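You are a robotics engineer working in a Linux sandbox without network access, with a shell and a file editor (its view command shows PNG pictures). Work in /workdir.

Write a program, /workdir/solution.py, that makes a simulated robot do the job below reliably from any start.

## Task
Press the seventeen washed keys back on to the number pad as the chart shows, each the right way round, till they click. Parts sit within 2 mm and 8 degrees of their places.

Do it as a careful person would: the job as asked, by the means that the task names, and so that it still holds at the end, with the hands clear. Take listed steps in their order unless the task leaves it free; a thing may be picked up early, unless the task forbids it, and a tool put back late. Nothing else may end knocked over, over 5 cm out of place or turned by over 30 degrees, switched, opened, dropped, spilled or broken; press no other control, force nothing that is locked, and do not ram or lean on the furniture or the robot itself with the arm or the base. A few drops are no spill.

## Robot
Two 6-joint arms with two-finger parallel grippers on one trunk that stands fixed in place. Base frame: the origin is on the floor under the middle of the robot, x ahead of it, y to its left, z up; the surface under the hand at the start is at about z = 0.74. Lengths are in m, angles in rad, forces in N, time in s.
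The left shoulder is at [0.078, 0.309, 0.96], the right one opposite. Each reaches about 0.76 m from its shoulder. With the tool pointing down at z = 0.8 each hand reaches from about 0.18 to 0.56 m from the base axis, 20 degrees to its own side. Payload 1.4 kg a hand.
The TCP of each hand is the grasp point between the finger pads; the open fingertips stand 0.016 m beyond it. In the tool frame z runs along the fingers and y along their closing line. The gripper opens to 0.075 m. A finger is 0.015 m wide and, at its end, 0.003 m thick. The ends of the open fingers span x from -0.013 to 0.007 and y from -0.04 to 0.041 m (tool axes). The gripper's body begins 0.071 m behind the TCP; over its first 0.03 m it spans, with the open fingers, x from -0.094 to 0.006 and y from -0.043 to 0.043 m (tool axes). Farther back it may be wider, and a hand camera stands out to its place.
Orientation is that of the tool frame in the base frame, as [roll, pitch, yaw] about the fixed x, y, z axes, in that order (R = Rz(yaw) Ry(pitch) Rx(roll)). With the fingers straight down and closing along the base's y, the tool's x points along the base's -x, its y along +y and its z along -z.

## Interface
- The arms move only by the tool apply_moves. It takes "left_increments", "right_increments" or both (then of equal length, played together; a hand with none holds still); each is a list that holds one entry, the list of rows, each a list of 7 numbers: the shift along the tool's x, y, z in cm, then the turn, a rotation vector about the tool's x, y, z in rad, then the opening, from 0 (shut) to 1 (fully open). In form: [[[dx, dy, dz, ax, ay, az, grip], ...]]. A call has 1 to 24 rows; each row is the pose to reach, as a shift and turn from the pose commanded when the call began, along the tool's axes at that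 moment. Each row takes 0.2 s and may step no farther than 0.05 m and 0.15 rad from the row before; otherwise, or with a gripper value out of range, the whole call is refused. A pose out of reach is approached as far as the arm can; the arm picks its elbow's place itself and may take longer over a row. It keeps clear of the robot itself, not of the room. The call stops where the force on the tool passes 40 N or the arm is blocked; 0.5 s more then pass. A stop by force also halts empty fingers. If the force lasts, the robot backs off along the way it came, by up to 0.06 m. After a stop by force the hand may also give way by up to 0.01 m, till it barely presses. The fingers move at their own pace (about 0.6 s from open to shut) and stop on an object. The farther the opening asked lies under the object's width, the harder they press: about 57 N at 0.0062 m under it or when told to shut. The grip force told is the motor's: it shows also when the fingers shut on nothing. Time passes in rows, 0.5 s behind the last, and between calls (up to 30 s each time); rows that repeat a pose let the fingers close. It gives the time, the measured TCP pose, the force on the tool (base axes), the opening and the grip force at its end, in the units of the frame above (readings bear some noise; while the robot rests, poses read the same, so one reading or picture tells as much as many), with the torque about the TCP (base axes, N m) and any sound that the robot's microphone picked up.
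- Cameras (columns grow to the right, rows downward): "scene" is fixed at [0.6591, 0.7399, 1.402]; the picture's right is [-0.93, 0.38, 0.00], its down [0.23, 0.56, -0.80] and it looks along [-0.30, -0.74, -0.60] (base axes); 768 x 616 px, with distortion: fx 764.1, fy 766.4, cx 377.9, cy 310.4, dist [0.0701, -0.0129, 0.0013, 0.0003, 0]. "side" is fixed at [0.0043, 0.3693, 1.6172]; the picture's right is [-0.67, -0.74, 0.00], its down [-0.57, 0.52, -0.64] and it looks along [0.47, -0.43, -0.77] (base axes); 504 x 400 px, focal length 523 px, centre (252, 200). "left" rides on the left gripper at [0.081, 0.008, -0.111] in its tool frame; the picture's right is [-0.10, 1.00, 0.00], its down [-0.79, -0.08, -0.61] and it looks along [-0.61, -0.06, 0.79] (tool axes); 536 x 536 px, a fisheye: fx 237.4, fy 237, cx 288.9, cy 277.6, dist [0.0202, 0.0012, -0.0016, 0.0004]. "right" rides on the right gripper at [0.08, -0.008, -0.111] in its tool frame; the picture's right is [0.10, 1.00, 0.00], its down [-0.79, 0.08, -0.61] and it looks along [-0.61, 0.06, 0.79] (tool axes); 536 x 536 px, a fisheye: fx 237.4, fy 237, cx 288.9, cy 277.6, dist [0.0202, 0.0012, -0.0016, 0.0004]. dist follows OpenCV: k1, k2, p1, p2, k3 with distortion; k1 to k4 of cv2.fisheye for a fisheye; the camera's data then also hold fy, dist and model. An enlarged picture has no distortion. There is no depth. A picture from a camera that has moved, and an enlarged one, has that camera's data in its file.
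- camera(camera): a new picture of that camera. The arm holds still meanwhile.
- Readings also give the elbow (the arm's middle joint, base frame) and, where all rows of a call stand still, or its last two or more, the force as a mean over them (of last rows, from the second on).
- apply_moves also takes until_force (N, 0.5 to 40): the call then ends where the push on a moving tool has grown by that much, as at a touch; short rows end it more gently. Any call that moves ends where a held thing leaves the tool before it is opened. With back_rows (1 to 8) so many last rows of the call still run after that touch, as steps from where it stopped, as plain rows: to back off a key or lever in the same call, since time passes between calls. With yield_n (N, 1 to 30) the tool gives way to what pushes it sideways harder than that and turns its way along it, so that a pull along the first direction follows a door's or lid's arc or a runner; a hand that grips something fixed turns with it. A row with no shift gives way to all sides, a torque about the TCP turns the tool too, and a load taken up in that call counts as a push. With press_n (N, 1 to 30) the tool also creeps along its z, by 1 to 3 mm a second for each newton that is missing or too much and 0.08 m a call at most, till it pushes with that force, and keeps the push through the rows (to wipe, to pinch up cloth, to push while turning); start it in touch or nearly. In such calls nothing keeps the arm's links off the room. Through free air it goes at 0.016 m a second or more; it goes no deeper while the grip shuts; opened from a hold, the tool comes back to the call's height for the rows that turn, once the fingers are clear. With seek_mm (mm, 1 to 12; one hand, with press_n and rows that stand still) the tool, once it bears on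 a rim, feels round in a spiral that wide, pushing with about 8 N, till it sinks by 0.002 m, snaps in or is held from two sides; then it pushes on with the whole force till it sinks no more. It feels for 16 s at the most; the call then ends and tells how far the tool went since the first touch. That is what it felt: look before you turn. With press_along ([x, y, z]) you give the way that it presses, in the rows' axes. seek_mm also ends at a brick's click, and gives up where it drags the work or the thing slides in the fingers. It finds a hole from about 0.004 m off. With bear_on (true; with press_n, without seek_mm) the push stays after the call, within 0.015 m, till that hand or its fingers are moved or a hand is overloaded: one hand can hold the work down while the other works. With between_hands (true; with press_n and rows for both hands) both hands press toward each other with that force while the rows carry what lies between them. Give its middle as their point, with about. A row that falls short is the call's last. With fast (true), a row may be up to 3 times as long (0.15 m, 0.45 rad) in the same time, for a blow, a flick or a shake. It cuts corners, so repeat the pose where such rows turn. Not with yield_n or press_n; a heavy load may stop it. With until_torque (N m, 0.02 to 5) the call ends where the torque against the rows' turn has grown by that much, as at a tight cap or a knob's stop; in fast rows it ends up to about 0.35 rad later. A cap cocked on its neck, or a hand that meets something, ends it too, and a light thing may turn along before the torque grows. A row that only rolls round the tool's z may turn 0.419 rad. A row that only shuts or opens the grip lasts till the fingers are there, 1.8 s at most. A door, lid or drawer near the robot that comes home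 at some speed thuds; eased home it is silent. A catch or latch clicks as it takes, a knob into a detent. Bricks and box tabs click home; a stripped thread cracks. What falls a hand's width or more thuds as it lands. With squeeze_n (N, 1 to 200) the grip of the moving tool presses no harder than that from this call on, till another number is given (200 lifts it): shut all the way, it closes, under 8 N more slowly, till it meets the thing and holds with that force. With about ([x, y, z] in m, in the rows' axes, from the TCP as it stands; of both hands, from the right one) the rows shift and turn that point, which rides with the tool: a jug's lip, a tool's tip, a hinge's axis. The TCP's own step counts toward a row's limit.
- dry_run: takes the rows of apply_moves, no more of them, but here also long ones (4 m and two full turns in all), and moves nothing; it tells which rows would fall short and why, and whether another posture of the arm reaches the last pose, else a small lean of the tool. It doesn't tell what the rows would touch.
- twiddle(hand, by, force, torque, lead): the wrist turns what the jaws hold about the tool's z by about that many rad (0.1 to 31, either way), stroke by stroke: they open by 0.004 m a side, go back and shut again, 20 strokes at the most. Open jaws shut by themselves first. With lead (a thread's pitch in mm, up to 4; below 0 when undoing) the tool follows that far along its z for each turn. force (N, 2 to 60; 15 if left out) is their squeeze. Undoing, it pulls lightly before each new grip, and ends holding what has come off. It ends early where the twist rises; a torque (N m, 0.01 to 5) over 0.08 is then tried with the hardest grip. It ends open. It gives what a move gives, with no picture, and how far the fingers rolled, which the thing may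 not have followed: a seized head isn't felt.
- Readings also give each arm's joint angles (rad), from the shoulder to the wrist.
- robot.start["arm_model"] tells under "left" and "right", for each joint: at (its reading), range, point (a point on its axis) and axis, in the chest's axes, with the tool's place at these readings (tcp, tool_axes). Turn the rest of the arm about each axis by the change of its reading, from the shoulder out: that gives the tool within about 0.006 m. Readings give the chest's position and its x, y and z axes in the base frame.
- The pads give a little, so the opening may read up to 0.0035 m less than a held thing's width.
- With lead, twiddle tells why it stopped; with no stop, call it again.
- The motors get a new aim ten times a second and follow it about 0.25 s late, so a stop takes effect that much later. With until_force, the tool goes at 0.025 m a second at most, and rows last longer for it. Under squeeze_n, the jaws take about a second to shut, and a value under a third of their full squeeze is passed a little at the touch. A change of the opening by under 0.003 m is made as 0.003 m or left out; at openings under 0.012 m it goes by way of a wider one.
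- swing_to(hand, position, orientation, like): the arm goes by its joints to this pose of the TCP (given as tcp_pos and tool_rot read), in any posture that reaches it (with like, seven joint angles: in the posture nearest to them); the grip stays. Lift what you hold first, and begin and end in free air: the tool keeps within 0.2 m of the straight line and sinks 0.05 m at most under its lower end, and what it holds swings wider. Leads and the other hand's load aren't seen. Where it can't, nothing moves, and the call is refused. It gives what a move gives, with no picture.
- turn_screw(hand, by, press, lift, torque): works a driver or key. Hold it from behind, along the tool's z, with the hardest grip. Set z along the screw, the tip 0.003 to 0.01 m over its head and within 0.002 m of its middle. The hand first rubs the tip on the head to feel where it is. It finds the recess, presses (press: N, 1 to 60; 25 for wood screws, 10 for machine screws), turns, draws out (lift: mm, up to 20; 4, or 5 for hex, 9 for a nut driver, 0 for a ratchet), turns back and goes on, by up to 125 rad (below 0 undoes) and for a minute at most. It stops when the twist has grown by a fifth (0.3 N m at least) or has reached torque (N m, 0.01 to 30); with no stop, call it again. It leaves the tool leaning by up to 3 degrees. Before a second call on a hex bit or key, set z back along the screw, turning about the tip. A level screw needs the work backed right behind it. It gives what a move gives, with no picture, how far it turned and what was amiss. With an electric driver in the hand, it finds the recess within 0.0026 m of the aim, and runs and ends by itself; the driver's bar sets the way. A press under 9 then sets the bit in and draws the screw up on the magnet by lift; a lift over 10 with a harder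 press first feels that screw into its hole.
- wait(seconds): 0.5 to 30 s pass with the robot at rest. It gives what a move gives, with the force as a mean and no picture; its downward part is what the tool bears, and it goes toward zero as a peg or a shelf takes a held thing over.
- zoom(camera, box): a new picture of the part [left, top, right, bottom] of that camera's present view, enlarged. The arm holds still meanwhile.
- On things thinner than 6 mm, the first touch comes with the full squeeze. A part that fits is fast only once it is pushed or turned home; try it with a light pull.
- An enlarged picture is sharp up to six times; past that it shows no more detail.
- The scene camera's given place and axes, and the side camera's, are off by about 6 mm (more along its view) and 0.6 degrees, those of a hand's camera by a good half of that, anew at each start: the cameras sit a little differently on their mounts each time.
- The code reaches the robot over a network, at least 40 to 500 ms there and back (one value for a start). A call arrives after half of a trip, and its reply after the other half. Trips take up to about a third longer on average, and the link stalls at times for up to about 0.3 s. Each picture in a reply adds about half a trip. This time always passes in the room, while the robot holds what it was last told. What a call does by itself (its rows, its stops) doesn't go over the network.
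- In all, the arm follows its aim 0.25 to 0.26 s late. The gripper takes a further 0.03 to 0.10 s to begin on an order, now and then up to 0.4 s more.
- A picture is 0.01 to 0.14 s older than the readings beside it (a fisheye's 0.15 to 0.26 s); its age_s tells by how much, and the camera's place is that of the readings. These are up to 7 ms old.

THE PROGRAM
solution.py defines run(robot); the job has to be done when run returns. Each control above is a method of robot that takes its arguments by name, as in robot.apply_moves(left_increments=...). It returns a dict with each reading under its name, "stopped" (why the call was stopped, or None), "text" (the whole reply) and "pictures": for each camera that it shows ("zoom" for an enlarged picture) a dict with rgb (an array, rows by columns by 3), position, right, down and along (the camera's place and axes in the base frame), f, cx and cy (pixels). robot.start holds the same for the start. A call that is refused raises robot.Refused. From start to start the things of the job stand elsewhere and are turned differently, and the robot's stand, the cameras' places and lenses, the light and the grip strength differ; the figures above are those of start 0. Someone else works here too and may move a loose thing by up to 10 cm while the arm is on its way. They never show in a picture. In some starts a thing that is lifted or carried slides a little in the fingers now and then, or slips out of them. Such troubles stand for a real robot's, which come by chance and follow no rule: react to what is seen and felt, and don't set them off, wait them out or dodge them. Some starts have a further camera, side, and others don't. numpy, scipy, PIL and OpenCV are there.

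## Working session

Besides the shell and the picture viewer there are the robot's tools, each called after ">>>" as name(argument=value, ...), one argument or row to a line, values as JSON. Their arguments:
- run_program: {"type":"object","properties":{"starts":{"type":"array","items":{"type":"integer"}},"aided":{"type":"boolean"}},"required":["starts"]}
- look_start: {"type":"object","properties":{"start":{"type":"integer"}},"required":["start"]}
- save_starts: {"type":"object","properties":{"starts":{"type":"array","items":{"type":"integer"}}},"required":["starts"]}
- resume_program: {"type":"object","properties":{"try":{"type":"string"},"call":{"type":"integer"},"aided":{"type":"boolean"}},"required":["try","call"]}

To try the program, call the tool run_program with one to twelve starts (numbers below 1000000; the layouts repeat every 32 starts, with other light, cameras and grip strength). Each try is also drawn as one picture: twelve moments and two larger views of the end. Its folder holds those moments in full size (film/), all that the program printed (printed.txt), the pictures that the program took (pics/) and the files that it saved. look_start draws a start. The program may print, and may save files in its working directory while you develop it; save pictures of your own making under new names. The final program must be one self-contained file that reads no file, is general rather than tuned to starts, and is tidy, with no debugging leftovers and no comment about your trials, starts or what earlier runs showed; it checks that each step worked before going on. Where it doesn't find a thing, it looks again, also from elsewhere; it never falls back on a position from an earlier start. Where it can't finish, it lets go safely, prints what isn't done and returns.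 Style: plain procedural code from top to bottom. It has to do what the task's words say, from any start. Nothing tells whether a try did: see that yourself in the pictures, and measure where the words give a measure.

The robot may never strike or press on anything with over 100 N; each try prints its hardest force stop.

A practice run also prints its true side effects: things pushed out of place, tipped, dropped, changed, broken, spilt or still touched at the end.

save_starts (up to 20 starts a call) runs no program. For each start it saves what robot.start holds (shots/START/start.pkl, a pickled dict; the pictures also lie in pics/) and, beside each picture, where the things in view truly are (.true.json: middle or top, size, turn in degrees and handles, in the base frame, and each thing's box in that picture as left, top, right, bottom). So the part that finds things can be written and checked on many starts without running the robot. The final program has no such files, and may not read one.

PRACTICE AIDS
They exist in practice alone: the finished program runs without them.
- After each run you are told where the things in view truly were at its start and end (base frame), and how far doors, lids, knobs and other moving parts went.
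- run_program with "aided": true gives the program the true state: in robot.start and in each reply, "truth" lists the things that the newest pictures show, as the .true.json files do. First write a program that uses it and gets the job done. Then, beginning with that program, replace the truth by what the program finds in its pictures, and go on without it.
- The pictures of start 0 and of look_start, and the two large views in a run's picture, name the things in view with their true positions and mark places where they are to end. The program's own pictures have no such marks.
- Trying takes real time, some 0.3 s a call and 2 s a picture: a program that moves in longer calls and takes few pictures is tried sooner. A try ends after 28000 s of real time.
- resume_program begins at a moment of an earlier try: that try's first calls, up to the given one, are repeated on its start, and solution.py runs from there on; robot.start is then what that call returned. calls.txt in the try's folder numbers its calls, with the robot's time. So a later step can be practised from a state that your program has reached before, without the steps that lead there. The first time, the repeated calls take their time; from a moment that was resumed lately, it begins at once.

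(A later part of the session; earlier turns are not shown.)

```bash
cd /workdir && cat src/10_head.py src/20_geometry.py src/30_arm.py
```

```text
"""Put the seventeen keys back on the number pad.

The arms' readings are only roughly right, so each arm is calibrated against the pad with its own hand camera,
and every key is taken and set on its stem by sight. Poses are 4 x 4 matrices in a world frame that is fixed by
the first sight of the pad. The frames of the pad and of a key have x to the right and y up, as they are read.
A twist is a shift and a rotation vector, both along the world's axes.
"""
import functools
import itertools

import cv2
import numpy as np
from scipy.spatial import ConvexHull

MM = 0.001
DEG = np.pi / 180
UP = np.array([0.0, 0.0, 1.0])
BENCH_Z = 0.74

# The chart: row and column of each key's middle, its width and height in key places, and its colour.
CHART = {
    "Num": (0, 0, 1, 1, "blue"), "/": (0, 1, 1, 1, "grey"), "x": (0, 2, 1, 1, "grey"), "-": (0, 3, 1, 1, "grey"),
    "7": (1, 0, 1, 1, "white"), "8": (1, 1, 1, 1, "white"), "9": (1, 2, 1, 1, "white"),
    "4": (2, 0, 1, 1, "white"), "5": (2, 1, 1, 1, "white"), "6": (2, 2, 1, 1, "white"), "+": (1.5, 3, 1, 2, "grey"),
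    "1": (3, 0, 1, 1, "white"), "2": (3, 1, 1, 1, "white"), "3": (3, 2, 1, 1, "white"),
    "0": (4, 0.5, 2, 1, "white"), "Del": (4, 2, 1, 1, "white"), "Enter": (3.5, 3, 1, 2, "orange"),
}
# Quarter turns after which a key looks the same.
SAME_AFTER = {"/": 2, "-": 2, "+": 2, "x": 1}
PITCH = 19.05 * MM
# Heights over the bench: the middle of a stem, its top, and the underside of a key that has clicked home.
STEM_Z = 27.5 * MM
STEM_TOP = 29.3 * MM
SEAT_Z = 25.7 * MM
# Half width, half length and height of the pad in its holder, with its keys on.
PAD_BOX = np.array([50, 68, 40]) * MM
# A square key is the hull of three rings of balls: their distance from its middle and their height.
KEY_RINGS = np.array([(8.05, 0.95), (7.88, 5.9), (5.95, 13.1)]) * MM
KEY_ROUNDING = 0.95 * MM
KEY_HEIGHT = 14.05 * MM
LEGEND_Z = 14.45 * MM
# Turns that lay a standing key on a sloping side, or on its top.
FALLEN_TILTS = np.array([(105, 0, 0), (0, 105, 0), (180, 0, 0)]) * DEG
# Sections of a finger in the tool frame: z, least and greatest x, thickness, in mm.
FINGER_SECTIONS = [(16, -4, 6, 2), (-9, -25, 6.5, 6), (-60, -70, 7, 29)]
FINGERTIP = np.array([5.6, 0.9, 15.6]) * MM
# The point between the fingertips' corners that are lowest when the hand leans forward.
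PINCH = np.array([6, 0, 16]) * MM
FULL_GAP = 0.075

# ---------------------------------------------------------------- geometry

def rotation(vector):
    return cv2.Rodrigues(np.asarray(vector, float))[0]


def frame(axes=None, origin=(0, 0, 0)):
    pose = np.eye(4)
    pose[:3, :3] = np.eye(3) if axes is None else axes
    pose[:3, 3] = origin
    return pose


def inverse(pose):
    return frame(pose[:3, :3].T, -pose[:3, :3].T @ pose[:3, 3])


def placed(pose, points):
    return np.asarray(points, float) @ pose[:3, :3].T + pose[:3, 3]


def nudged(pose, twist):
    return frame(rotation(twist[3:]) @ pose[:3, :3], pose[:3, 3] + twist[:3])


def shifted(pose, shift):
    return frame(pose[:3, :3], pose[:3, 3] + shift)


def twist_between(start, end):
    turn = cv2.Rodrigues(end[:3, :3] @ start[:3, :3].T)[0].ravel()
    return np.concatenate([end[:3, 3] - start[:3, 3], turn])


def twist_carrier(lever):
    """Matrix that turns a twist about one point into the twist about a point `lever` away from it."""
    carrier = np.eye(6)
    carrier[:3, 3:] = np.cross(lever, np.eye(3))
    return carrier


def orthonormal(columns):
    left, _, right = np.linalg.svd(np.array(columns, float).T)
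    return left @ right


def yaw_of(pose):
    return np.arctan2(pose[1, 0], pose[0, 0])


def tilt_of(pose):
    return np.arccos(np.clip(pose[2, 2], -1, 1))


def tool_axes(heading, lean):
    """Fingers that close level and point down, leaning toward `heading`; the camera looks that way too."""
    return rotation(UP * heading) @ rotation([0, -lean, 0]) @ np.diag([-1.0, 1.0, -1.0])


@functools.cache
def key_corners(size):
    """Points whose convex hull is a key of this width and height (in key places)."""
    extra = (np.array(size) - 1) * PITCH / 2
    ball = [(np.cos(round_z) * np.cos(rise), np.sin(round_z) * np.cos(rise), np.sin(rise))
            for round_z in np.linspace(0, np.pi / 2, 5) for rise in np.linspace(-np.pi / 2, np.pi / 2, 11)]
    corner = np.vstack([np.append(half + extra, height) + KEY_ROUNDING * np.array(ball) for half, height in KEY_RINGS])
    points = np.vstack([corner * [x, y, 1] for x in (-1, 1) for y in (-1, 1)])
    return points[ConvexHull(points).vertices]


def size_of(name):
    return CHART[name][2:4]


def body_of(name, pose):
    return placed(pose, key_corners(size_of(name)))


def middle_of(pose):
    return placed(pose, UP * KEY_HEIGHT / 2)


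def resting(size, axes, spot):
    """The pose of a key with these axes that touches the bench with its middle over `spot`."""
    lowest = (key_corners(size) @ axes[2]).min()
    return frame(axes, spot - np.append(middle_of(frame(axes))[:2], lowest))


def spot_under(name, pose):
    return np.append(middle_of(pose)[:2], body_of(name, pose)[:, 2].min())


def stands(pose):
    return tilt_of(pose) < 40 * DEG


def seat_of(job, name, height=SEAT_Z):
    row, column = CHART[name][:2]
    return job["pad"] @ frame(origin=[(column - 1.5) * PITCH, (2 - row) * PITCH, height])


def finger_pieces(gap):
    """Convex pieces of the two fingers in the tool frame."""
    pieces = []
    for side in (-1, 1):
        rings = [[(x * MM, side * (gap / 2 + y * MM), z * MM) for x in (low, high) for y in (0, thickness)]
                 for z, low, high, thickness in FINGER_SECTIONS]
        pieces += [np.array(first + second) for first, second in zip(rings, rings[1:])]
    return pieces


# ---------------------------------------------------------------- the arms and their errors

JOINTS = [0, 1, 3, 4, 5, 6]
SHOULDER = 1
TRIMMED = [SHOULDER, 3, 4]
# Parts of an arm's error vector: place of its base, joint offsets, play, sag under its own weight, place of its
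# camera, and a drift of the joints that holds only near the present posture.
BASE, OFFSET, PLAY, SAG, MOUNT, DRIFT = (slice(6 * part, 6 * part + 6) for part in range(6))
USUAL_ERROR = np.concatenate([np.zeros(12), [3, 1, 1, 1.5, 2, 1], [0, -35, 60, -100, 0, 0], np.zeros(12)]) * MM
ERROR_SPREAD = np.array([30, 30, 8, 12, 20, 70, 0, 20, 20, 50, 50, 60, 1, 0.7, 0.7, 1, 1, 1,
                         0, 20, 30, 50, 30, 0, 3, 3, 3, 6, 6, 6, 1.2, 1.2, 2, 3, 2.5, 2]) * MM
# How far the command has to lead each joint to move it down (first row) and up, as first guessed.
USUAL_LEAD = np.array([[-12, -35, -22, -25, -21, -15], [11, 25, 15, 23, 21, 15]]) * MM
STIFFNESS = np.array([80.0, 80.0, 80.0, 10.0, 10.0, 10.0])
LEAST_ELBOW = 0.42


def read_tool(reading, hand):
    roll, pitch, yaw = reading[hand + "_tool_rot"]
    return frame(rotation([0, 0, yaw]) @ rotation([0, pitch, 0]) @ rotation([roll, 0, 0]), reading[hand + "_tcp_pos"])


def chain(arm, angles):
    """Tool pose as the robot reckons it at these joint angles, and its Jacobian."""
    link = arm["chest"]
    points, axes = [], []
    for point, axis, angle in zip(arm["points"], arm["axes"], angles - arm["at"]):
        points.append(link[:3, :3] @ point + link[:3, 3])
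        axes.append(link[:3, :3] @ axis)
        turn = rotation(axis * angle)
        link = link @ frame(turn, point - turn @ point)
    tool = link @ arm["tool"]
    return tool, np.hstack([np.cross(axes, tool[:3, 3] - points), axes]).T


def take_reading(arm, reading):
    hand = arm["hand"]
    angles = np.array(reading[hand + "_joint angles"])[JOINTS]
    tool, jacobian = chain(arm, angles)
    weights = np.array([4, 4, 4, 1, 1, 1])
    miss = twist_between(tool, read_tool(reading, hand)) * weights
    system = np.vstack([jacobian * weights[:, None], np.eye(6)])
    arm["motors"] = angles + np.linalg.lstsq(system, np.concatenate([miss, np.zeros(6)]), rcond=None)[0]
    arm["gap"] = reading[hand + "_finger_gap"]
    arm["heard"] += str(reading.get("heard", ""))


def new_arm(robot, hand):
    start = robot.start
    model, picture = start["arm_model"][hand], start["pictures"][hand]
    axes = np.array(model["axis"])[JOINTS]
    limits = np.array(model["range"])[JOINTS].T
    limits[0, 2] = LEAST_ELBOW
    camera = frame(orthonormal([picture["right"], picture["down"], picture["along"]]), picture["position"])
    arm = {
        "robot": robot, "hand": hand, "lens": picture, "mount": inverse(read_tool(start, hand)) @ camera,
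        "chest": frame(orthonormal(start["chest axes"]), start["chest position"]),
        "tool": frame(orthonormal(model["tool_axes"]), model["tcp"]),
        "points": np.array(model["point"])[JOINTS], "axes": axes / np.linalg.norm(axes, axis=1)[:, None],
        "at": np.array(model["at"])[JOINTS], "limits": limits,
        "error": USUAL_ERROR.copy(), "doubt": np.diag(ERROR_SPREAD ** 2), "lead": USUAL_LEAD.copy(),
        "tap": np.outer([-1, 1], [0, 6, 0, 4, 4, 0]) * MM, "heard": "", "parked": False,
    }
    arm["foot"] = placed(arm["chest"], arm["points"][0])
    take_reading(arm, start)
    arm.update(aim=arm["motors"], grip=arm["gap"])
    return arm


def play_taken(arm):
    return np.tanh((arm["aim"] - arm["motors"]) / 0.003)


def joints_now(arm):
    return arm["motors"] - arm["error"][PLAY] * play_taken(arm)


def true_tool(arm, angles=None):
    """Best estimate of where the tool is, or would be at these joint angles, and its Jacobian."""
    angles = joints_now(arm) if angles is None else angles
    error = arm["error"]
    sag = error[SAG] * chain(arm, angles)[1][2]
    tool, jacobian = chain(arm, angles + error[OFFSET] + error[DRIFT] + sag)
    foot = frame(origin=arm["foot"])
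    return nudged(foot, error[BASE]) @ inverse(foot) @ tool, jacobian


def tool_now(arm):
    return true_tool(arm)[0]


def mount_of(arm):
    return nudged(arm["mount"], arm["error"][MOUNT])


def camera_now(arm):
    """Pose of the hand's camera, and how its twist depends on the arm's error vector."""
    tool, jacobian = true_tool(arm)
    camera = tool @ mount_of(arm)
    by_joints = twist_carrier(camera[:3, 3] - tool[:3, 3]) @ jacobian
    by_base = twist_carrier(camera[:3, 3] - arm["foot"])
    by_mount = np.kron(np.eye(2), tool[:3, :3])
    return camera, np.hstack([by_base, by_joints, -by_joints * play_taken(arm), by_joints * jacobian[2],
                              by_mount, by_joints])


def learn_error(arm, measure):
    """Iterated Kalman update. `measure()` gives the misses, in standard deviations, and their slopes."""
    before, doubt = arm["error"], arm["doubt"]
    for step in range(5):
        miss, slope = measure()
        noise = np.diag(1 + miss ** 2 / 2 * (step > 1))
        gain = np.linalg.solve(slope @ doubt @ slope.T + noise, slope @ doubt).T
        arm["error"] = before + gain @ (miss + slope @ (arm["error"] - before))
    doubt = doubt - gain @ slope @ doubt
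    arm["doubt"] = (doubt + doubt.T) / 2


def bearing(arm, point):
    return np.arctan2(point[1] - arm["foot"][1], point[0] - arm["foot"][0])


def joints_for(arm, goal, guess=None, margin=0.06):
    """Joint angles that truly bring the tool to `goal`, or None if it is out of reach."""
    if guess is None:
        guess = np.array([bearing(arm, goal[:3, 3]) * arm["axes"][0][2], 0.8, 1.5, 0.4, np.pi / 2, 0.0])
    angles = guess
    for _ in range(25):
        tool, jacobian = true_tool(arm, angles)
        miss = twist_between(tool, goal)
        if np.abs(miss).max() < 2e-5:
            return angles
        step = np.linalg.solve(jacobian.T @ jacobian + 1e-5 * np.eye(6), jacobian.T @ miss)
        step *= min(1, 0.6 / np.abs(step).max())
        moved = np.clip(angles + step, arm["limits"][0] + margin, arm["limits"][1] - margin)
        if np.abs(moved - angles).max() < 0.02 * np.abs(step).max():
            break
        angles = moved
    return None


# ---------------------------------------------------------------- moving

def send(arm, aims, gap=None, **options):
    """Command these joint aims, one a row, with the fingers at `gap`. Returns the last reply."""
    arm["grip"] = arm["grip"] if gap is None else gap
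    path, last = [], arm["aim"]
    for aim in aims:
        step = twist_between(chain(arm, last)[0], chain(arm, aim)[0])
        parts = int(max(np.linalg.norm(step[:3]) / 0.045, np.linalg.norm(step[3:]) / 0.14)) + 1
        path += list(np.linspace(last, aim, parts + 1)[1:])
        last = aim
    before = arm["motors"]
    for first in range(0, len(path), 24):
        part = path[first:first + 24]
        origin = inverse(chain(arm, arm["aim"])[0])
        steps = [twist_between(np.eye(4), origin @ chain(arm, aim)[0]) for aim in part]
        opening = float(np.clip(arm["grip"] / FULL_GAP, 0, 1))
        rows = [(step * [100, 100, 100, 1, 1, 1]).tolist() + [opening] for step in steps]
        reply = arm["robot"].apply_moves(**{arm["hand"] + "_increments": [rows]}, **options)
        take_reading(arm, reply)
        arm["aim"] = arm["motors"] if reply["stopped"] else part[-1]
        if reply["stopped"]:
            break
    kept = np.ones(len(USUAL_ERROR))
    kept[DRIFT] = 0.9 * np.exp(-np.abs(arm["motors"] - before).max() / 0.3)
    arm["error"] = arm["error"] * kept
    arm["doubt"] = arm["doubt"] * np.outer(kept, kept) + np.diag((1 - kept ** 2) * ERROR_SPREAD ** 2)
    return reply


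def follow(arm, path, gap=None, **options):
    """Move the joints along `path`, with each command leading its joint by what friction takes, then relax."""
    start = joints_now(arm)
    turned_at, way, aims = start, np.zeros(6), []
    for angles in path:
        moving = (np.abs(angles - turned_at) > 0.002) | ((angles - turned_at) * way > 0)
        way = np.where(moving, np.sign(angles - turned_at), way)
        turned_at = np.where(moving, angles, turned_at)
        aims.append(angles + lead_for(arm, way))
    reply = send(arm, aims + [aims[-1]] * 2 + [path[-1] + lead_for(arm, 0.35)], gap, **options)
    if not reply["stopped"]:
        short = np.clip(path[-1] - joints_now(arm), -0.008, 0.008) * (np.abs(path[-1] - start) > 0.008)
        arm["lead"] += 0.3 * short * np.array([way < 0, way > 0])
        arm["lead"] = np.clip(arm["lead"], USUAL_LEAD - 0.025, USUAL_LEAD + 0.025)
    return reply


def lead_for(arm, way):
    low, high = arm["lead"]
    return (high + low) / 2 + way * (high - low) / 2


def straight_path(arm, start, goal, stride):
    """Joint path on a straight line from the joint angles `start` to the tool pose `goal`, slowing at its end."""
    tool = true_tool(arm, start)[0]
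    twist = twist_between(tool, goal)
    rows = int(1.5 * max(np.linalg.norm(twist[:3]) / stride, np.linalg.norm(twist[3:]) / 0.12)) + 2
    path = [start]
    for share in np.sin(np.linspace(0, np.pi / 2, rows + 1)[1:]):
        angles = joints_for(arm, nudged(tool, twist * share), path[-1], margin=0.04)
        if angles is not None:
            path.append(angles)
    return None if angles is None else path[1:]


def go(arm, *goals, stride=0.035, gap=None, **options):
    """Move the tool through these poses. Tells whether it could."""
    path = [joints_now(arm)]
    for goal in goals:
        leg = straight_path(arm, path[-1], goal, stride)
        if leg is None:
            return False
        path += leg
    return not follow(arm, path[1:], gap, **options)["stopped"]


def set_gap(arm, gap, **options):
    return send(arm, [arm["aim"]] * 2, gap, **options)




def ramp(arm, aim, rows):
    return send(arm, list(np.linspace(arm["aim"], aim, rows + 1)[1:]) + [aim] * 3)


def point_jacobian(arm, offset):
    """Where the point at `offset` in the tool frame is, and how it moves with the joints."""
    tool, jacobian = true_tool(arm)
    return placed(tool, offset), (twist_carrier(tool[:3, :3] @ offset) @ jacobian)[:3]


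def trim_turns(arm, offset, target, landing):
    """Turns of shoulder and wrist that bring a point of the tool to `target`, and the miss that each takes out.

    With `landing`, the point has only to meet the target when the shoulder lowers it.
    """
    point, jacobian = point_jacobian(arm, offset)
    turns = np.zeros(6)
    turns[TRIMMED] = np.linalg.solve(jacobian[:, TRIMMED], target - point)
    if landing:
        jacobian = jacobian - np.outer(jacobian[:, SHOULDER], jacobian[2] / jacobian[2, SHOULDER])
    return turns, jacobian * turns


def trim(arm, offset, target, tolerance, landing=False):
    """Tap the joints along until a point of the tool is at `target`. Returns the miss that there was at first."""
    first_miss = np.linalg.norm(trim_turns(arm, offset, target, landing)[1].sum(axis=1))
    for tap in range(12):
        turns, misses = trim_turns(arm, offset, target, landing)
        if np.linalg.norm(misses.sum(axis=1)) < tolerance:
            break
        turns = np.clip(turns, -0.02, 0.02) * (np.linalg.norm(misses, axis=0) > tolerance / 2.5)
        start, way = joints_now(arm), np.sign(turns)
        braced = start + lead_for(arm, 0.7 * way + 0.35 * (way == 0))
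        peak = start + lead_for(arm, way + 0.35 * (way == 0)) + 1.5 * turns + np.where(way < 0, *arm["tap"])
        send(arm, [braced, peak, braced + turns, start + turns + lead_for(arm, 0.35)])
        short = np.clip(start + turns - joints_now(arm), -0.004, 0.004)
        arm["tap"] = np.clip(arm["tap"] + 0.35 * short * np.array([way < 0, way > 0]), -0.02, 0.02)
    dbg("     trim", tap, "%.2f -> %.2f" % (first_miss / MM, np.linalg.norm(misses.sum(axis=1)) / MM))
    return first_miss


def lower(arm, offset, height):
    """Let the shoulder alone bring a point of the tool down to `height`, or to a light touch on the way."""
    point, jacobian = point_jacobian(arm, offset)
    first, last = arm["aim"].copy(), arm["aim"].copy()
    first[SHOULDER] = joints_now(arm)[SHOULDER] + lead_for(arm, 1)[SHOULDER]
    last[SHOULDER] = first[SHOULDER] + (height - point[2]) / jacobian[2, SHOULDER] + 0.012
    send(arm, list(np.linspace(first, last, 7)) + [last] * 3)


def bear_down(arm, offset, forces):
    """Push straight down with a point of the tool, harder each time until it clicks. Tells whether it did."""
    at_ease = joints_now(arm) + lead_for(arm, 0)
    per_newton = -point_jacobian(arm, offset)[1][2] / STIFFNESS
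    for force in forces:
        reply = ramp(arm, at_ease + per_newton * force, 6)
        dbg("     press", force, reply.get(arm["hand"] + "_mean force"), arm["heard"], arm["gap"])
        if reply["stopped"] or clicked(arm):
            break
    ramp(arm, at_ease + per_newton, 4)
    return clicked(arm)


def clicked(arm):
    return "snap" in arm["heard"] or "click" in arm["heard"]
```

```bash
cd /workdir && cat src/40_vision.py; head -c 900 src/15_legends.py
```

```text
# ---------------------------------------------------------------- pictures

def look(arm, centre, radius):
    """An enlarged picture of the ball of this radius round `centre`."""
    camera, lens = camera_now(arm)[0], arm["lens"]
    local = placed(inverse(camera), centre)
    distance = np.linalg.norm(local)
    angle = min(np.arccos(local[2] / distance), 50 * DEG)
    middle = local[:2] / np.linalg.norm(local[:2]) * angle * lens["f"] + [lens["cx"], lens["cy"]]
    width = lens["rgb"].shape[1]
    half = int(np.clip(np.arctan(radius / distance) * lens["f"], width / 12, width / 5))
    u, v = np.clip(middle, half, width - half).astype(int).tolist()
    picture = arm["robot"].zoom(camera=arm["hand"], box=[u - half, v - half, u + half, v + half])["pictures"]["zoom"]
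    return hand_view(arm, picture)


def hand_view(arm, picture):
    rgb = cv2.GaussianBlur(np.asarray(picture["rgb"], np.float32), (0, 0), 0.7)
    view = {"rgb": rgb, "f": picture["f"], "middle": np.array([picture["cx"], picture["cy"]]), "camera": mount_of(arm)}
    view = hide(dict(view, hidden=0), finger_pieces(arm["gap"]))
    view["mount"], view["gap"] = view["camera"], arm["gap"]  # dbg
    view["camera"] = camera_now(arm)[0]
    return view


def pixels_of(view, points):
    local = placed(inverse(view["camera"]), points)
    return local[..., :2] / np.maximum(local[..., 2:], 0.01) * view["f"] + view["middle"]


def pixel_slopes(view, points, pivot):
    """How the pixels of these points move with a twist of theirs about `pivot`: an array of n x 2 x 6."""
    axes = view["camera"][:3, :3].T
    local = placed(inverse(view["camera"]), points)
    depth = local[:, 2, None, None]
    by_shift = (axes[:2] - local[:, :2, None] / depth * axes[2]) * view["f"] / depth
    return np.concatenate([by_shift, np.cross((points - pivot)[:, None], by_shift)], axis=2)


def pixels_per_metre(view, point):
    return view["f"] / max(placed(inverse(view["camera"]), point)[2], 0.01)


def point_under(view, pixels, height):
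    """Where the rays through these pixels meet the level plane at `height`."""
    flat = (np.asarray(pixels, float) - view["middle"]) / view["f"]
    rays = flat @ view["camera"][:3, :2].T + view["camera"][:3, 2]
    origin = view["camera"][:3, 3]
    return origin + rays * (height - origin[2]) / np.minimum(rays[..., 2:], -1e-3)


def sample(image, pixels):
    pixels = np.asarray(pixels, np.float32)
    grid = pixels.reshape(len(pixels), -1, 2)
    values = cv2.remap(image, grid, None, cv2.INTER_LINEAR, borderMode=cv2.BORDER_REPLICATE)
    return values.reshape(pixels.shape[:-1] + image.shape[2:])


def outline_mask(view, bodies):
    mask = np.zeros(view["rgb"].shape[:2], np.uint8)
    for points in bodies:
        pixels = np.clip(pixels_of(view, points), -20000, 20000)
        cv2.fillConvexPoly(mask, cv2.convexHull(np.round(pixels).astype(np.int32)), 1)
    return mask


def clear_space(hidden):
    """For each pixel, how far it is from the hidden ones and from the picture's border."""
    free = 1 - hidden
    free[[0, -1]] = free[:, [0, -1]] = 0
    return cv2.distanceTransform(free, cv2.DIST_L2, 3)


def not_bench(view):
    """Mask of the pixels whose hue is not the green of the bench."""
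    red, green, blue = np.log(cv2.GaussianBlur(view["rgb"], (0, 0), 0.7) + 8).transpose(2, 0, 1)
    greenness, blueness = green - 0.65 * red - 0.35 * blue, blue - red
    bench = greenness > 0.7 * np.percentile(greenness, 90)
    if not bench.any():
        return np.ones(bench.shape, np.uint8)
    other = (greenness < 0.6 * np.median(greenness[bench])) | (np.abs(blueness - np.median(blueness[bench])) > 0.45)
    return cv2.morphologyEx(other.astype(np.uint8), cv2.MORPH_OPEN, np.ones((2, 2)))


def spots_in(view, mask, height):
    """Middles of the patches of `mask` that lie wholly in the picture, and their areas in square mm."""
    _, _, stats, middles = cv2.connectedComponentsWithStats(mask.astype(np.uint8))
    whole = np.all((stats[:, :2] > 0) & (stats[:, :2] + stats[:, 2:4] < mask.shape[::-1]), axis=1)
    local = placed(inverse(view["camera"]), point_under(view, middles[whole], height))
    per_pixel = local[:, 2] ** 3 / np.linalg.norm(local, axis=1) / (view["f"] * MM) ** 2
    return middles[whole], stats[whole, cv2.CC_STAT_AREA] * per_pixel


def hide(view, bodies):
    """The same view, with what lies behind these convex bodies left out."""
    hidden = view["hidden"] | outline_mask(view, bodies)
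    return dict(view, hidden=hidden, space=clear_space(hidden))


# ---------------------------------------------------------------- seeing keys

LEGEND_STEP = 0.25 * MM


@functools.cache
def top_grid(count):
    """A square grid of points on the top of a key, in the order of a picture of its legend."""
    steps = (np.arange(count) - (count - 1) / 2) * LEGEND_STEP
    x, y = np.meshgrid(steps, -steps)
    return np.stack([x, y, np.full_like(x, LEGEND_Z)], axis=-1)


@functools.cache
def legend_picture(name):
    """The legend on `top_grid(48)`: positive where it is lighter than its key, negative where darker."""
    loops = LEGENDS[name].split("|") + [FIGURE_BAR] * name.isdigit()
    loops = [np.array([pair.split(",") for pair in loop.split()], int) * [4, -4] + 240 for loop in loops]
    ink = cv2.fillPoly(np.zeros((481, 481), np.float32), [loop.astype(np.int32) for loop in loops], 1)
    ink = cv2.GaussianBlur(cv2.resize(ink, (48, 48), interpolation=cv2.INTER_AREA), (0, 0), 0.8)
    return ink if CHART[name][4] in ("blue", "grey") else -ink


def without_shading(picture):
    return picture - cv2.GaussianBlur(picture, (0, 0), 7)


@functools.cache
def legend_pattern(name):
    return without_shading(legend_picture(name))


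def top_picture(view, pose, reach):
    """The plane of the key's top as seen from straight above, out to `reach` across the line of sight."""
    eye = placed(inverse(pose), view["camera"][:3, 3]) - UP * LEGEND_Z
    grid = top_grid(48 + 2 * round(reach / max(eye[2] / np.linalg.norm(eye), 0.35) / LEGEND_STEP))
    return without_shading(sample(view["rgb"], pixels_of(view, placed(pose, grid)))[..., 0])


def match_legend(top, name, pose):
    """How well this legend shows in the top picture at `pose` (1 at best), and the pose shifted to where it does."""
    scores = cv2.matchTemplate(top, legend_pattern(name), cv2.TM_CCOEFF_NORMED)
    margin = len(scores) // 2
    row, column = np.array(np.unravel_index(scores[1:-1, 1:-1].argmax(), (2 * margin - 1,) * 2)) + 1
    x = column - margin + peak_offset(*scores[row, column - 1:column + 2])
    y = margin - row - peak_offset(*scores[row - 1:row + 2, column])
    return scores[row, column], pose @ frame(origin=[x * LEGEND_STEP, y * LEGEND_STEP, 0])


def peak_offset(before, peak, after):
    return np.clip((after - before) / np.maximum(2 * (2 * peak - before - after), 1e-9), -1, 1)


def legend_mark(view, name, pose, reach):
    """How well the legend shows near `pose`, the middle of its ink on the key, and the pixel where that is seen."""
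    score, seen = match_legend(top_picture(view, pose, reach), name, pose)
    ink = top_grid(48)[np.abs(legend_picture(name)) > 0.4]
    whole = sample(view["space"], pixels_of(view, placed(seen, ink))).min() > 1
    facing = placed(inverse(pose), view["camera"][:3, 3])[2] > LEGEND_Z + 0.015
    return score * whole * facing, ink.mean(axis=0), pixels_of(view, placed(seen, ink.mean(axis=0)))


def outline_of(view, size, pose):
    """Points spread along a key's outline, their pixels and its tangents. On the bench its shadow's rim counts too."""
    corners = placed(pose, key_corners(size))
    foot = corners[:, 2].min()
    if foot < BENCH_Z + 9 * MM:
        corners[corners[:, 2] < foot + 1.3 * KEY_ROUNDING, 2] = foot + 0.1 * MM
    pixels = pixels_of(view, corners)
    ring = cv2.convexHull(pixels.astype(np.float32), returnPoints=False).ravel()
    sides = pixels[np.roll(ring, -1)] - pixels[ring]
    lengths = np.linalg.norm(sides, axis=1)
    along = (np.arange(120) + 0.5) / 120 * lengths.sum()
    side = np.searchsorted(np.cumsum(lengths), along)
    rest = ((np.cumsum(lengths)[side] - along) / lengths[side])[:, None]
    points = corners[ring][side] * rest + corners[np.roll(ring, -1)][side] * (1 - rest)
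    return points, pixels_of(view, points), sides[side] / lengths[side, None]


def outline_misses(view, size, pose, reach):
    """Distances in pixels from the key's outline to the nearest clear edges, and their slopes with its twist.

    Also returns the share of the outline in sight that lies on such edges. A key's sides mirror the bench, so an
    edge counts by how far it stands out from what lies outside of it.
    """
    points, pixels, tangents = outline_of(view, size, pose)
    normals = tangents[:, ::-1] * [1, -1]
    count = 2 * round(2 * reach) + 1
    steps = (np.arange(count + 12) - count // 2 - 2) / 2
    lines = pixels[:, None] + steps[:, None] * normals[:, None]
    colours = sum(sample(view["rgb"], lines + aside * tangents[:, None]) for aside in (-1.5, 0, 1.5)) / 3
    strength = np.linalg.norm(colours[:, 2:] - colours[:, :-2], axis=2)
    before, peak, after, *beyond = (strength[:, step:step + count] for step in (0, 1, 2, 5, 7, 9))
    merit = (peak + 1) / (np.max(beyond, axis=0) + 1) * np.exp(-0.25 * (steps[2:2 + count] / reach) ** 2)
    merit *= (peak > 3) & (peak >= before) & (peak >= after)
    misses = (steps[2:2 + count] + peak_offset(before, peak, after) / 2)[np.arange(len(merit)), merit.argmax(axis=1)]
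    in_sight = sample(view["space"], pixels) > reach + 2
    clear = in_sight & (merit.max(axis=1) > 1.2)
    slopes = np.einsum("ni,nij->nj", normals, pixel_slopes(view, points, pose[:3, 3]))
    return misses[clear], slopes[clear], np.sum(np.abs(misses[clear]) < 0.7) / max(in_sight.sum(), 50)


def fit_key(view, size, pose, spread, mark=None, reach=1.0 * MM):
    """Fit a key's pose to its outline and to a `mark`, a point of it and its pixel.

    `spread` is how far the pose's twist may be off. Returns the pose and the share of the outline that lies on edges.
    """
    guess, stiffness = pose, np.diag(1 / np.square(spread))
    for wide in np.geomspace(max(reach * pixels_per_metre(view, pose[:3, 3]), 2), 1.2, 9).clip(1.5):
        misses, slopes, share = outline_misses(view, size, pose, wide)
        weights = 1 / (1 + (3 * misses / wide) ** 2) / 0.6 ** 2
        if mark:
            point = placed(pose, [mark[0]])
            miss = mark[1] - pixels_of(view, point)[0]
            misses, slopes = np.append(misses, miss), np.vstack([slopes, pixel_slopes(view, point, pose[:3, 3])[0]])
            weights = np.append(weights, np.full(2, (0.06 * MM * pixels_per_metre(view, point[0])) ** -2))
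        normal = stiffness + slopes.T * weights @ slopes
        pull = stiffness @ twist_between(pose, guess) + slopes.T @ (weights * misses)
        pose = nudged(pose, np.linalg.solve(normal, pull))
    return pose, share


# How far the guessed pose of a key may be off: on the bench, firm in the hand, and after it has moved in the hand.
STANDING = np.array([10 * MM, 10 * MM, 3 * MM, 0.7 * DEG, 0.7 * DEG, 15 * DEG])
HELD = np.repeat([0.15 * MM, 0.4 * DEG], 3)
SLID = np.repeat([3 * MM, 5 * DEG], 3)


def judge_key(view, name, pose, spread, reach):
    """Fit this key near `pose`. Returns how well its legend and its outline agree, and its pose."""
    score, point, pixel = legend_mark(view, name, pose, reach)
    if score > 0.6:
        across = (pixel - pixels_of(view, placed(pose, point))) / pixels_per_metre(view, placed(pose, point))
        pose = shifted(pose, view["camera"][:3, :2] @ across)
    pose, share = fit_key(view, size_of(name), pose, spread, (point, pixel) if score > 0.6 else None)
    return legend_mark(view, name, pose, 0.5 * MM)[0], share, pose


def track_key(view, name, guesses, spread, reach):
    """The pose of this key if it is seen within `reach` of one of the guessed poses, else None."""
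    fits = [judge_key(view, name, guess, spread, reach) for guess in guesses]
    score, share, pose = max(fits, key=lambda fit: fit[0] + fit[1])
    keep("track", view, pose=pose, name=name, guess=guesses[0], spread=spread, reach=reach, quality=(score, share))
    return pose if share > (0.3 if score > 0.7 else 0.6) else None


def read_key(view, centre):
    """Name and pose of the key that stands upright at `centre`, or None."""
    guesses = []
    for yaw in np.arange(0, 360, 10) * DEG:
        pose = frame(rotation(UP * yaw), [*centre[:2], BENCH_Z])
        top = top_picture(view, pose, 8 * MM)
        guesses += [(*match_legend(top, name, pose), name) for name in CHART]
    guesses.sort(key=lambda guess: -guess[0])
    fits = [(*judge_key(view, name, pose, STANDING, 1 * MM), name) for _, pose, name in guesses[:14]]
    score, share, pose, name = max(fits, key=lambda fit: fit[0] + 0.4 * fit[1])
    keep("read", view, pose=pose, name=name, centre=centre, quality=(score, share))
    dbg("  read", NPIC[0], name, "%.2f %.2f" % (score, share), pose[:3, 3] / MM, "%.0f" % (yaw_of(pose) / DEG))
    return (name, pose) if score > 0.85 and share > 0.35 else None


def read_fallen_key(view, centre, size):
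    """The pose of the key of this size that lies on its side or its top at `centre`, or None."""
    patches = cv2.connectedComponents(not_bench(view))[1]
    column, row = np.clip(pixels_of(view, centre), 0, np.array(patches.shape[::-1]) - 1).astype(int)
    if not patches[row, column]:
        return None
    patch = patches == patches[row, column]
    centre = point_under(view, np.argwhere(patch).mean(axis=0)[::-1], centre[2])
    guesses = []
    for tilt, yaw in itertools.product(FALLEN_TILTS, np.arange(0, 360, 10) * DEG):
        pose = resting(size, rotation(UP * yaw) @ rotation(tilt), [*centre[:2], BENCH_Z])
        guesses.append((np.sum(outline_mask(view, [placed(pose, key_corners(size))]) != patch), pose))
    guesses.sort(key=lambda guess: guess[0])
    pose, share = max((fit_key(view, size, pose, STANDING, reach=1.5 * MM) for _, pose in guesses[:30]),
                      key=lambda fit: fit[1])
    keep("fallen", view, pose=pose, size=size, centre=centre, quality=(0, share))
    dbg("  fallen", NPIC[0], size, "%.2f" % share, pose[:3, 3] / MM, "%.0f" % (tilt_of(pose) / DEG))
    return pose if share > 0.65 else None


# ---------------------------------------------------------------- seeing the pad and the fingers

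def stem_spots(view):
    """Pixels and areas of the spots that have the colour and about the size of a stem."""
    red, green, blue = view["rgb"].transpose(2, 0, 1)
    mask = (red - np.maximum(green, blue) > 0.27 * (red + 15)) & (green - blue < 0.17 * red + 3)
    spots, areas = spots_in(view, mask, BENCH_Z + STEM_Z)
    sized = (areas > 5) & (areas < 32)
    return spots[sized], areas[sized]


def best_shift(stems, places, reach):
    """The shift up to `reach` that lays the stems best on these places, and then their distances from them."""
    offsets = (places[None] - stems[:, None])[..., :2]
    shifts = np.vstack([[0, 0], offsets[np.linalg.norm(offsets, axis=2) < reach]])
    apart = np.linalg.norm(offsets[None] - shifts[:, None, None], axis=3)
    best = np.minimum(apart.min(axis=2), 7 * MM).sum(axis=1).argmin()
    return np.append(shifts[best], 0), apart[best]


def read_pad(view):
    """The pose of the bare pad if its stems show in `view`, else None."""
    places = point_under(view, stem_spots(view)[0], BENCH_Z + STEM_Z)
    if len(places) < len(CHART) - 1:
        return None
    fits = []
    for yaw in np.arange(0, 360, 2) * DEG:
        pad = frame(rotation(UP * yaw), [*np.median(places, axis=0)[:2], BENCH_Z])
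        stems = np.array([seat_of({"pad": pad}, name, STEM_Z)[:3, 3] for name in CHART])
        shift, apart = best_shift(stems, places, 0.03)
        fits.append((np.minimum(apart.min(axis=1), 7 * MM).mean(), shifted(pad, shift)))
    miss, pad = min(fits, key=lambda fit: fit[0])
    dbg("  pad", miss / MM, pad[:3, 3] / MM, yaw_of(pad) / DEG)
    return pad if miss < 4.5 * MM else None


def stem_marks(job, view, reach):
    """Pairs of a bare stem's middle and the pixel where it is seen."""
    stems = np.array([seat_of(job, name, STEM_Z)[:3, 3] for name in CHART if name not in job["seated"]])
    spots, areas = stem_spots(view)
    if not len(stems) or not len(spots):
        return []
    apart = best_shift(stems, point_under(view, spots, BENCH_Z + STEM_Z), reach)[1]
    paired = apart.min(axis=1) < 7 * MM
    nearest = apart.argmin(axis=1)[paired]
    return [(stem, spots[spot]) for stem, spot in zip(stems[paired], nearest)
            if areas[spot] > 0.75 * np.median(areas[nearest])
            and sample(view["space"], spots)[spot] > 4 * MM * pixels_per_metre(view, stem)]


def legend_marks(job, view, reach):
    """Pairs of the middle of a seated key's legend and the pixel where it is seen."""
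    marks = {name: legend_mark(view, name, seat_of(job, name), reach) for name in job["clicked"]}
    return [(placed(seat_of(job, name), point), pixel) for name, (score, point, pixel) in marks.items() if score > 0.75]


def pad_marks(job, view, reach):
    """Points of the pad and their pixels, without those that are shifted otherwise than most."""
    among_keys = hide(view, [body_of(name, seat_of(job, name)) for name in job["seated"]])
    marks = stem_marks(job, among_keys, reach) + legend_marks(job, view, reach)
    points, pixels = (np.array([mark[part] for mark in marks]).reshape(-1, 3 - part) for part in (0, 1))
    shifts = (pixels - pixels_of(view, points)) / pixels_per_metre(view, job["pad"][:3, 3])
    alike = np.linalg.norm(shifts - shifts[:, None], axis=2) < 0.4 * reach
    agreed = max(alike, key=np.sum, default=[])
    return points[agreed], pixels[agreed]


def sight_pad(job, arm, view, reach=8 * MM):
    """Correct the arm's errors by the bare stems and the seated keys in `view`. Returns how many of them agree."""
    def measure():
        view["camera"][:], by_error = camera_now(arm)
        slopes = -pixel_slopes(view, points, view["camera"][:3, 3]).reshape(-1, 6) @ by_error
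        return (pixels - pixels_of(view, points)).ravel() / noise, slopes / noise[:, None]

    before = view["camera"].copy()  # dbg
    doubt = arm["doubt"]
    for within in (reach, 3 * MM):
        points, pixels = pad_marks(job, view, within)
        if len(points) < 2:
            return 0
        noise = np.where(points[:, 2] < BENCH_Z + STEM_TOP, 0.35, 0.7).repeat(2)
        arm["doubt"] = doubt
        learn_error(arm, measure)
    keep("pad", view, points=points, pixels=pixels, before=before, pad=job["pad"], hand=arm["hand"], seated=set(job["seated"]))
    return int(np.sum(np.abs(measure()[0]).reshape(-1, 2).max(axis=1) < 5))


def look_at_fingers(arm):
    lens = arm["lens"]
    u, v = round(lens["cx"]), round(lens["cy"] - 0.12 * lens["f"])
    half = round(0.33 * lens["f"])
    picture = arm["robot"].zoom(camera=arm["hand"], box=[u - half, v - half, u + half, v + half])["pictures"]["zoom"]
    return hand_view(arm, picture)


def sight_fingertips(arm, views):
    """Correct the camera's place on the hand by the tips of the open fingers, which are dark in all `views`."""
    view = dict(views[0], camera=mount_of(arm))
    green = np.max([each["rgb"][..., 1] for each in views], axis=0)
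    tips = np.array([(FINGERTIP + [0, arm["gap"] / 2, 0]) * [1, side, 1] for side in (-1, 1)])
    steps = np.arange(-90, 91) * 0.1 * MM * pixels_per_metre(view, tips[0])
    expected = pixels_of(view, tips)
    across = (expected[1] - expected[0]) / np.linalg.norm(expected[1] - expected[0])
    back = across[::-1] * [-1, 1]
    pixels = []
    for middle in expected:
        patch = sample(green, middle + steps[:, None, None] * back + steps[:, None] * across)
        dark = patch < (np.percentile(patch[-20:], 10) + np.median(patch[:100])) / 2
        labels = cv2.connectedComponents(dark.astype(np.uint8))[1]
        rows, columns = np.nonzero(labels == 1 + np.bincount(labels[-1], minlength=2)[1:].argmax())
        if not len(rows) or rows.min() == 0:
            return False
        pixels.append(middle + steps[rows.min()] * back + steps[columns[rows < rows.min() + 8]].mean() * across)
    pixels = np.array(pixels)
    if np.linalg.norm(np.diff(pixels - expected, axis=0)) > 0.08 * np.linalg.norm(np.diff(expected, axis=0)):
        return False

    def measure():
        view["camera"] = mount_of(arm)
        slopes = np.zeros((4, len(USUAL_ERROR)))
        slopes[:, MOUNT] = -pixel_slopes(view, tips, view["camera"][:3, 3]).reshape(4, 6)
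        return (pixels - pixels_of(view, tips)).ravel() / 0.7, slopes / 0.7

    learn_error(arm, measure)
    return True


# Outlines of the printed legends in tenths of a mm from the middle of the key's top; "|" begins a new loop.
FIGURE_BAR = "-30,-55 30,-55 30,-44 -30,-44"
LEGENDS = {
    "0": "-3,51 -14,48 -21,40 -25,27 -26,8 -24,-5 -19,-16 -12,-23 0,-25 12,-22 20,-14 24,0 25,19 23,33 17,44 9,50 | "
         "-3,41 2,40 7,38 9,33 11,24 9,-4 6,-11 1,-14 -5,-13 -9,-10 -12,3 -11,30 -8,38",
    "1": "-5,51 -24,38 -24,28 -8,38 -6,38 -5,-13 -7,-14 -24,-15 -25,-24 26,-25 27,-24 27,-15 11,-15 9,-13 9,51",
    "2": "-16,48 -24,41 -27,33 -26,30 -13,29 -9,38 -5,40 0,40 5,39 7,36 9,27 3,18 -15,3 -23,-7 -28,-15 -28,-25 "
         "24,-25 24,-13 -10,-13 -5,-5 14,10 20,18 24,27 24,35 21,42 14,48 6,51 -7,51",
    "3": "-3,52 -13,50 -20,46 -24,40 -27,32 -13,31 -9,38 -3,40 2,40 7,37 9,32 8,25 2,20 -8,19 -9,9 3,7 8,5 11,0 "
         "10,-9 5,-13 -2,-14 -9,-11 -14,-3 -27,-4 -28,-6 -24,-15 -18,-21 -9,-25 2,-25 10,-24 17,-21 
```

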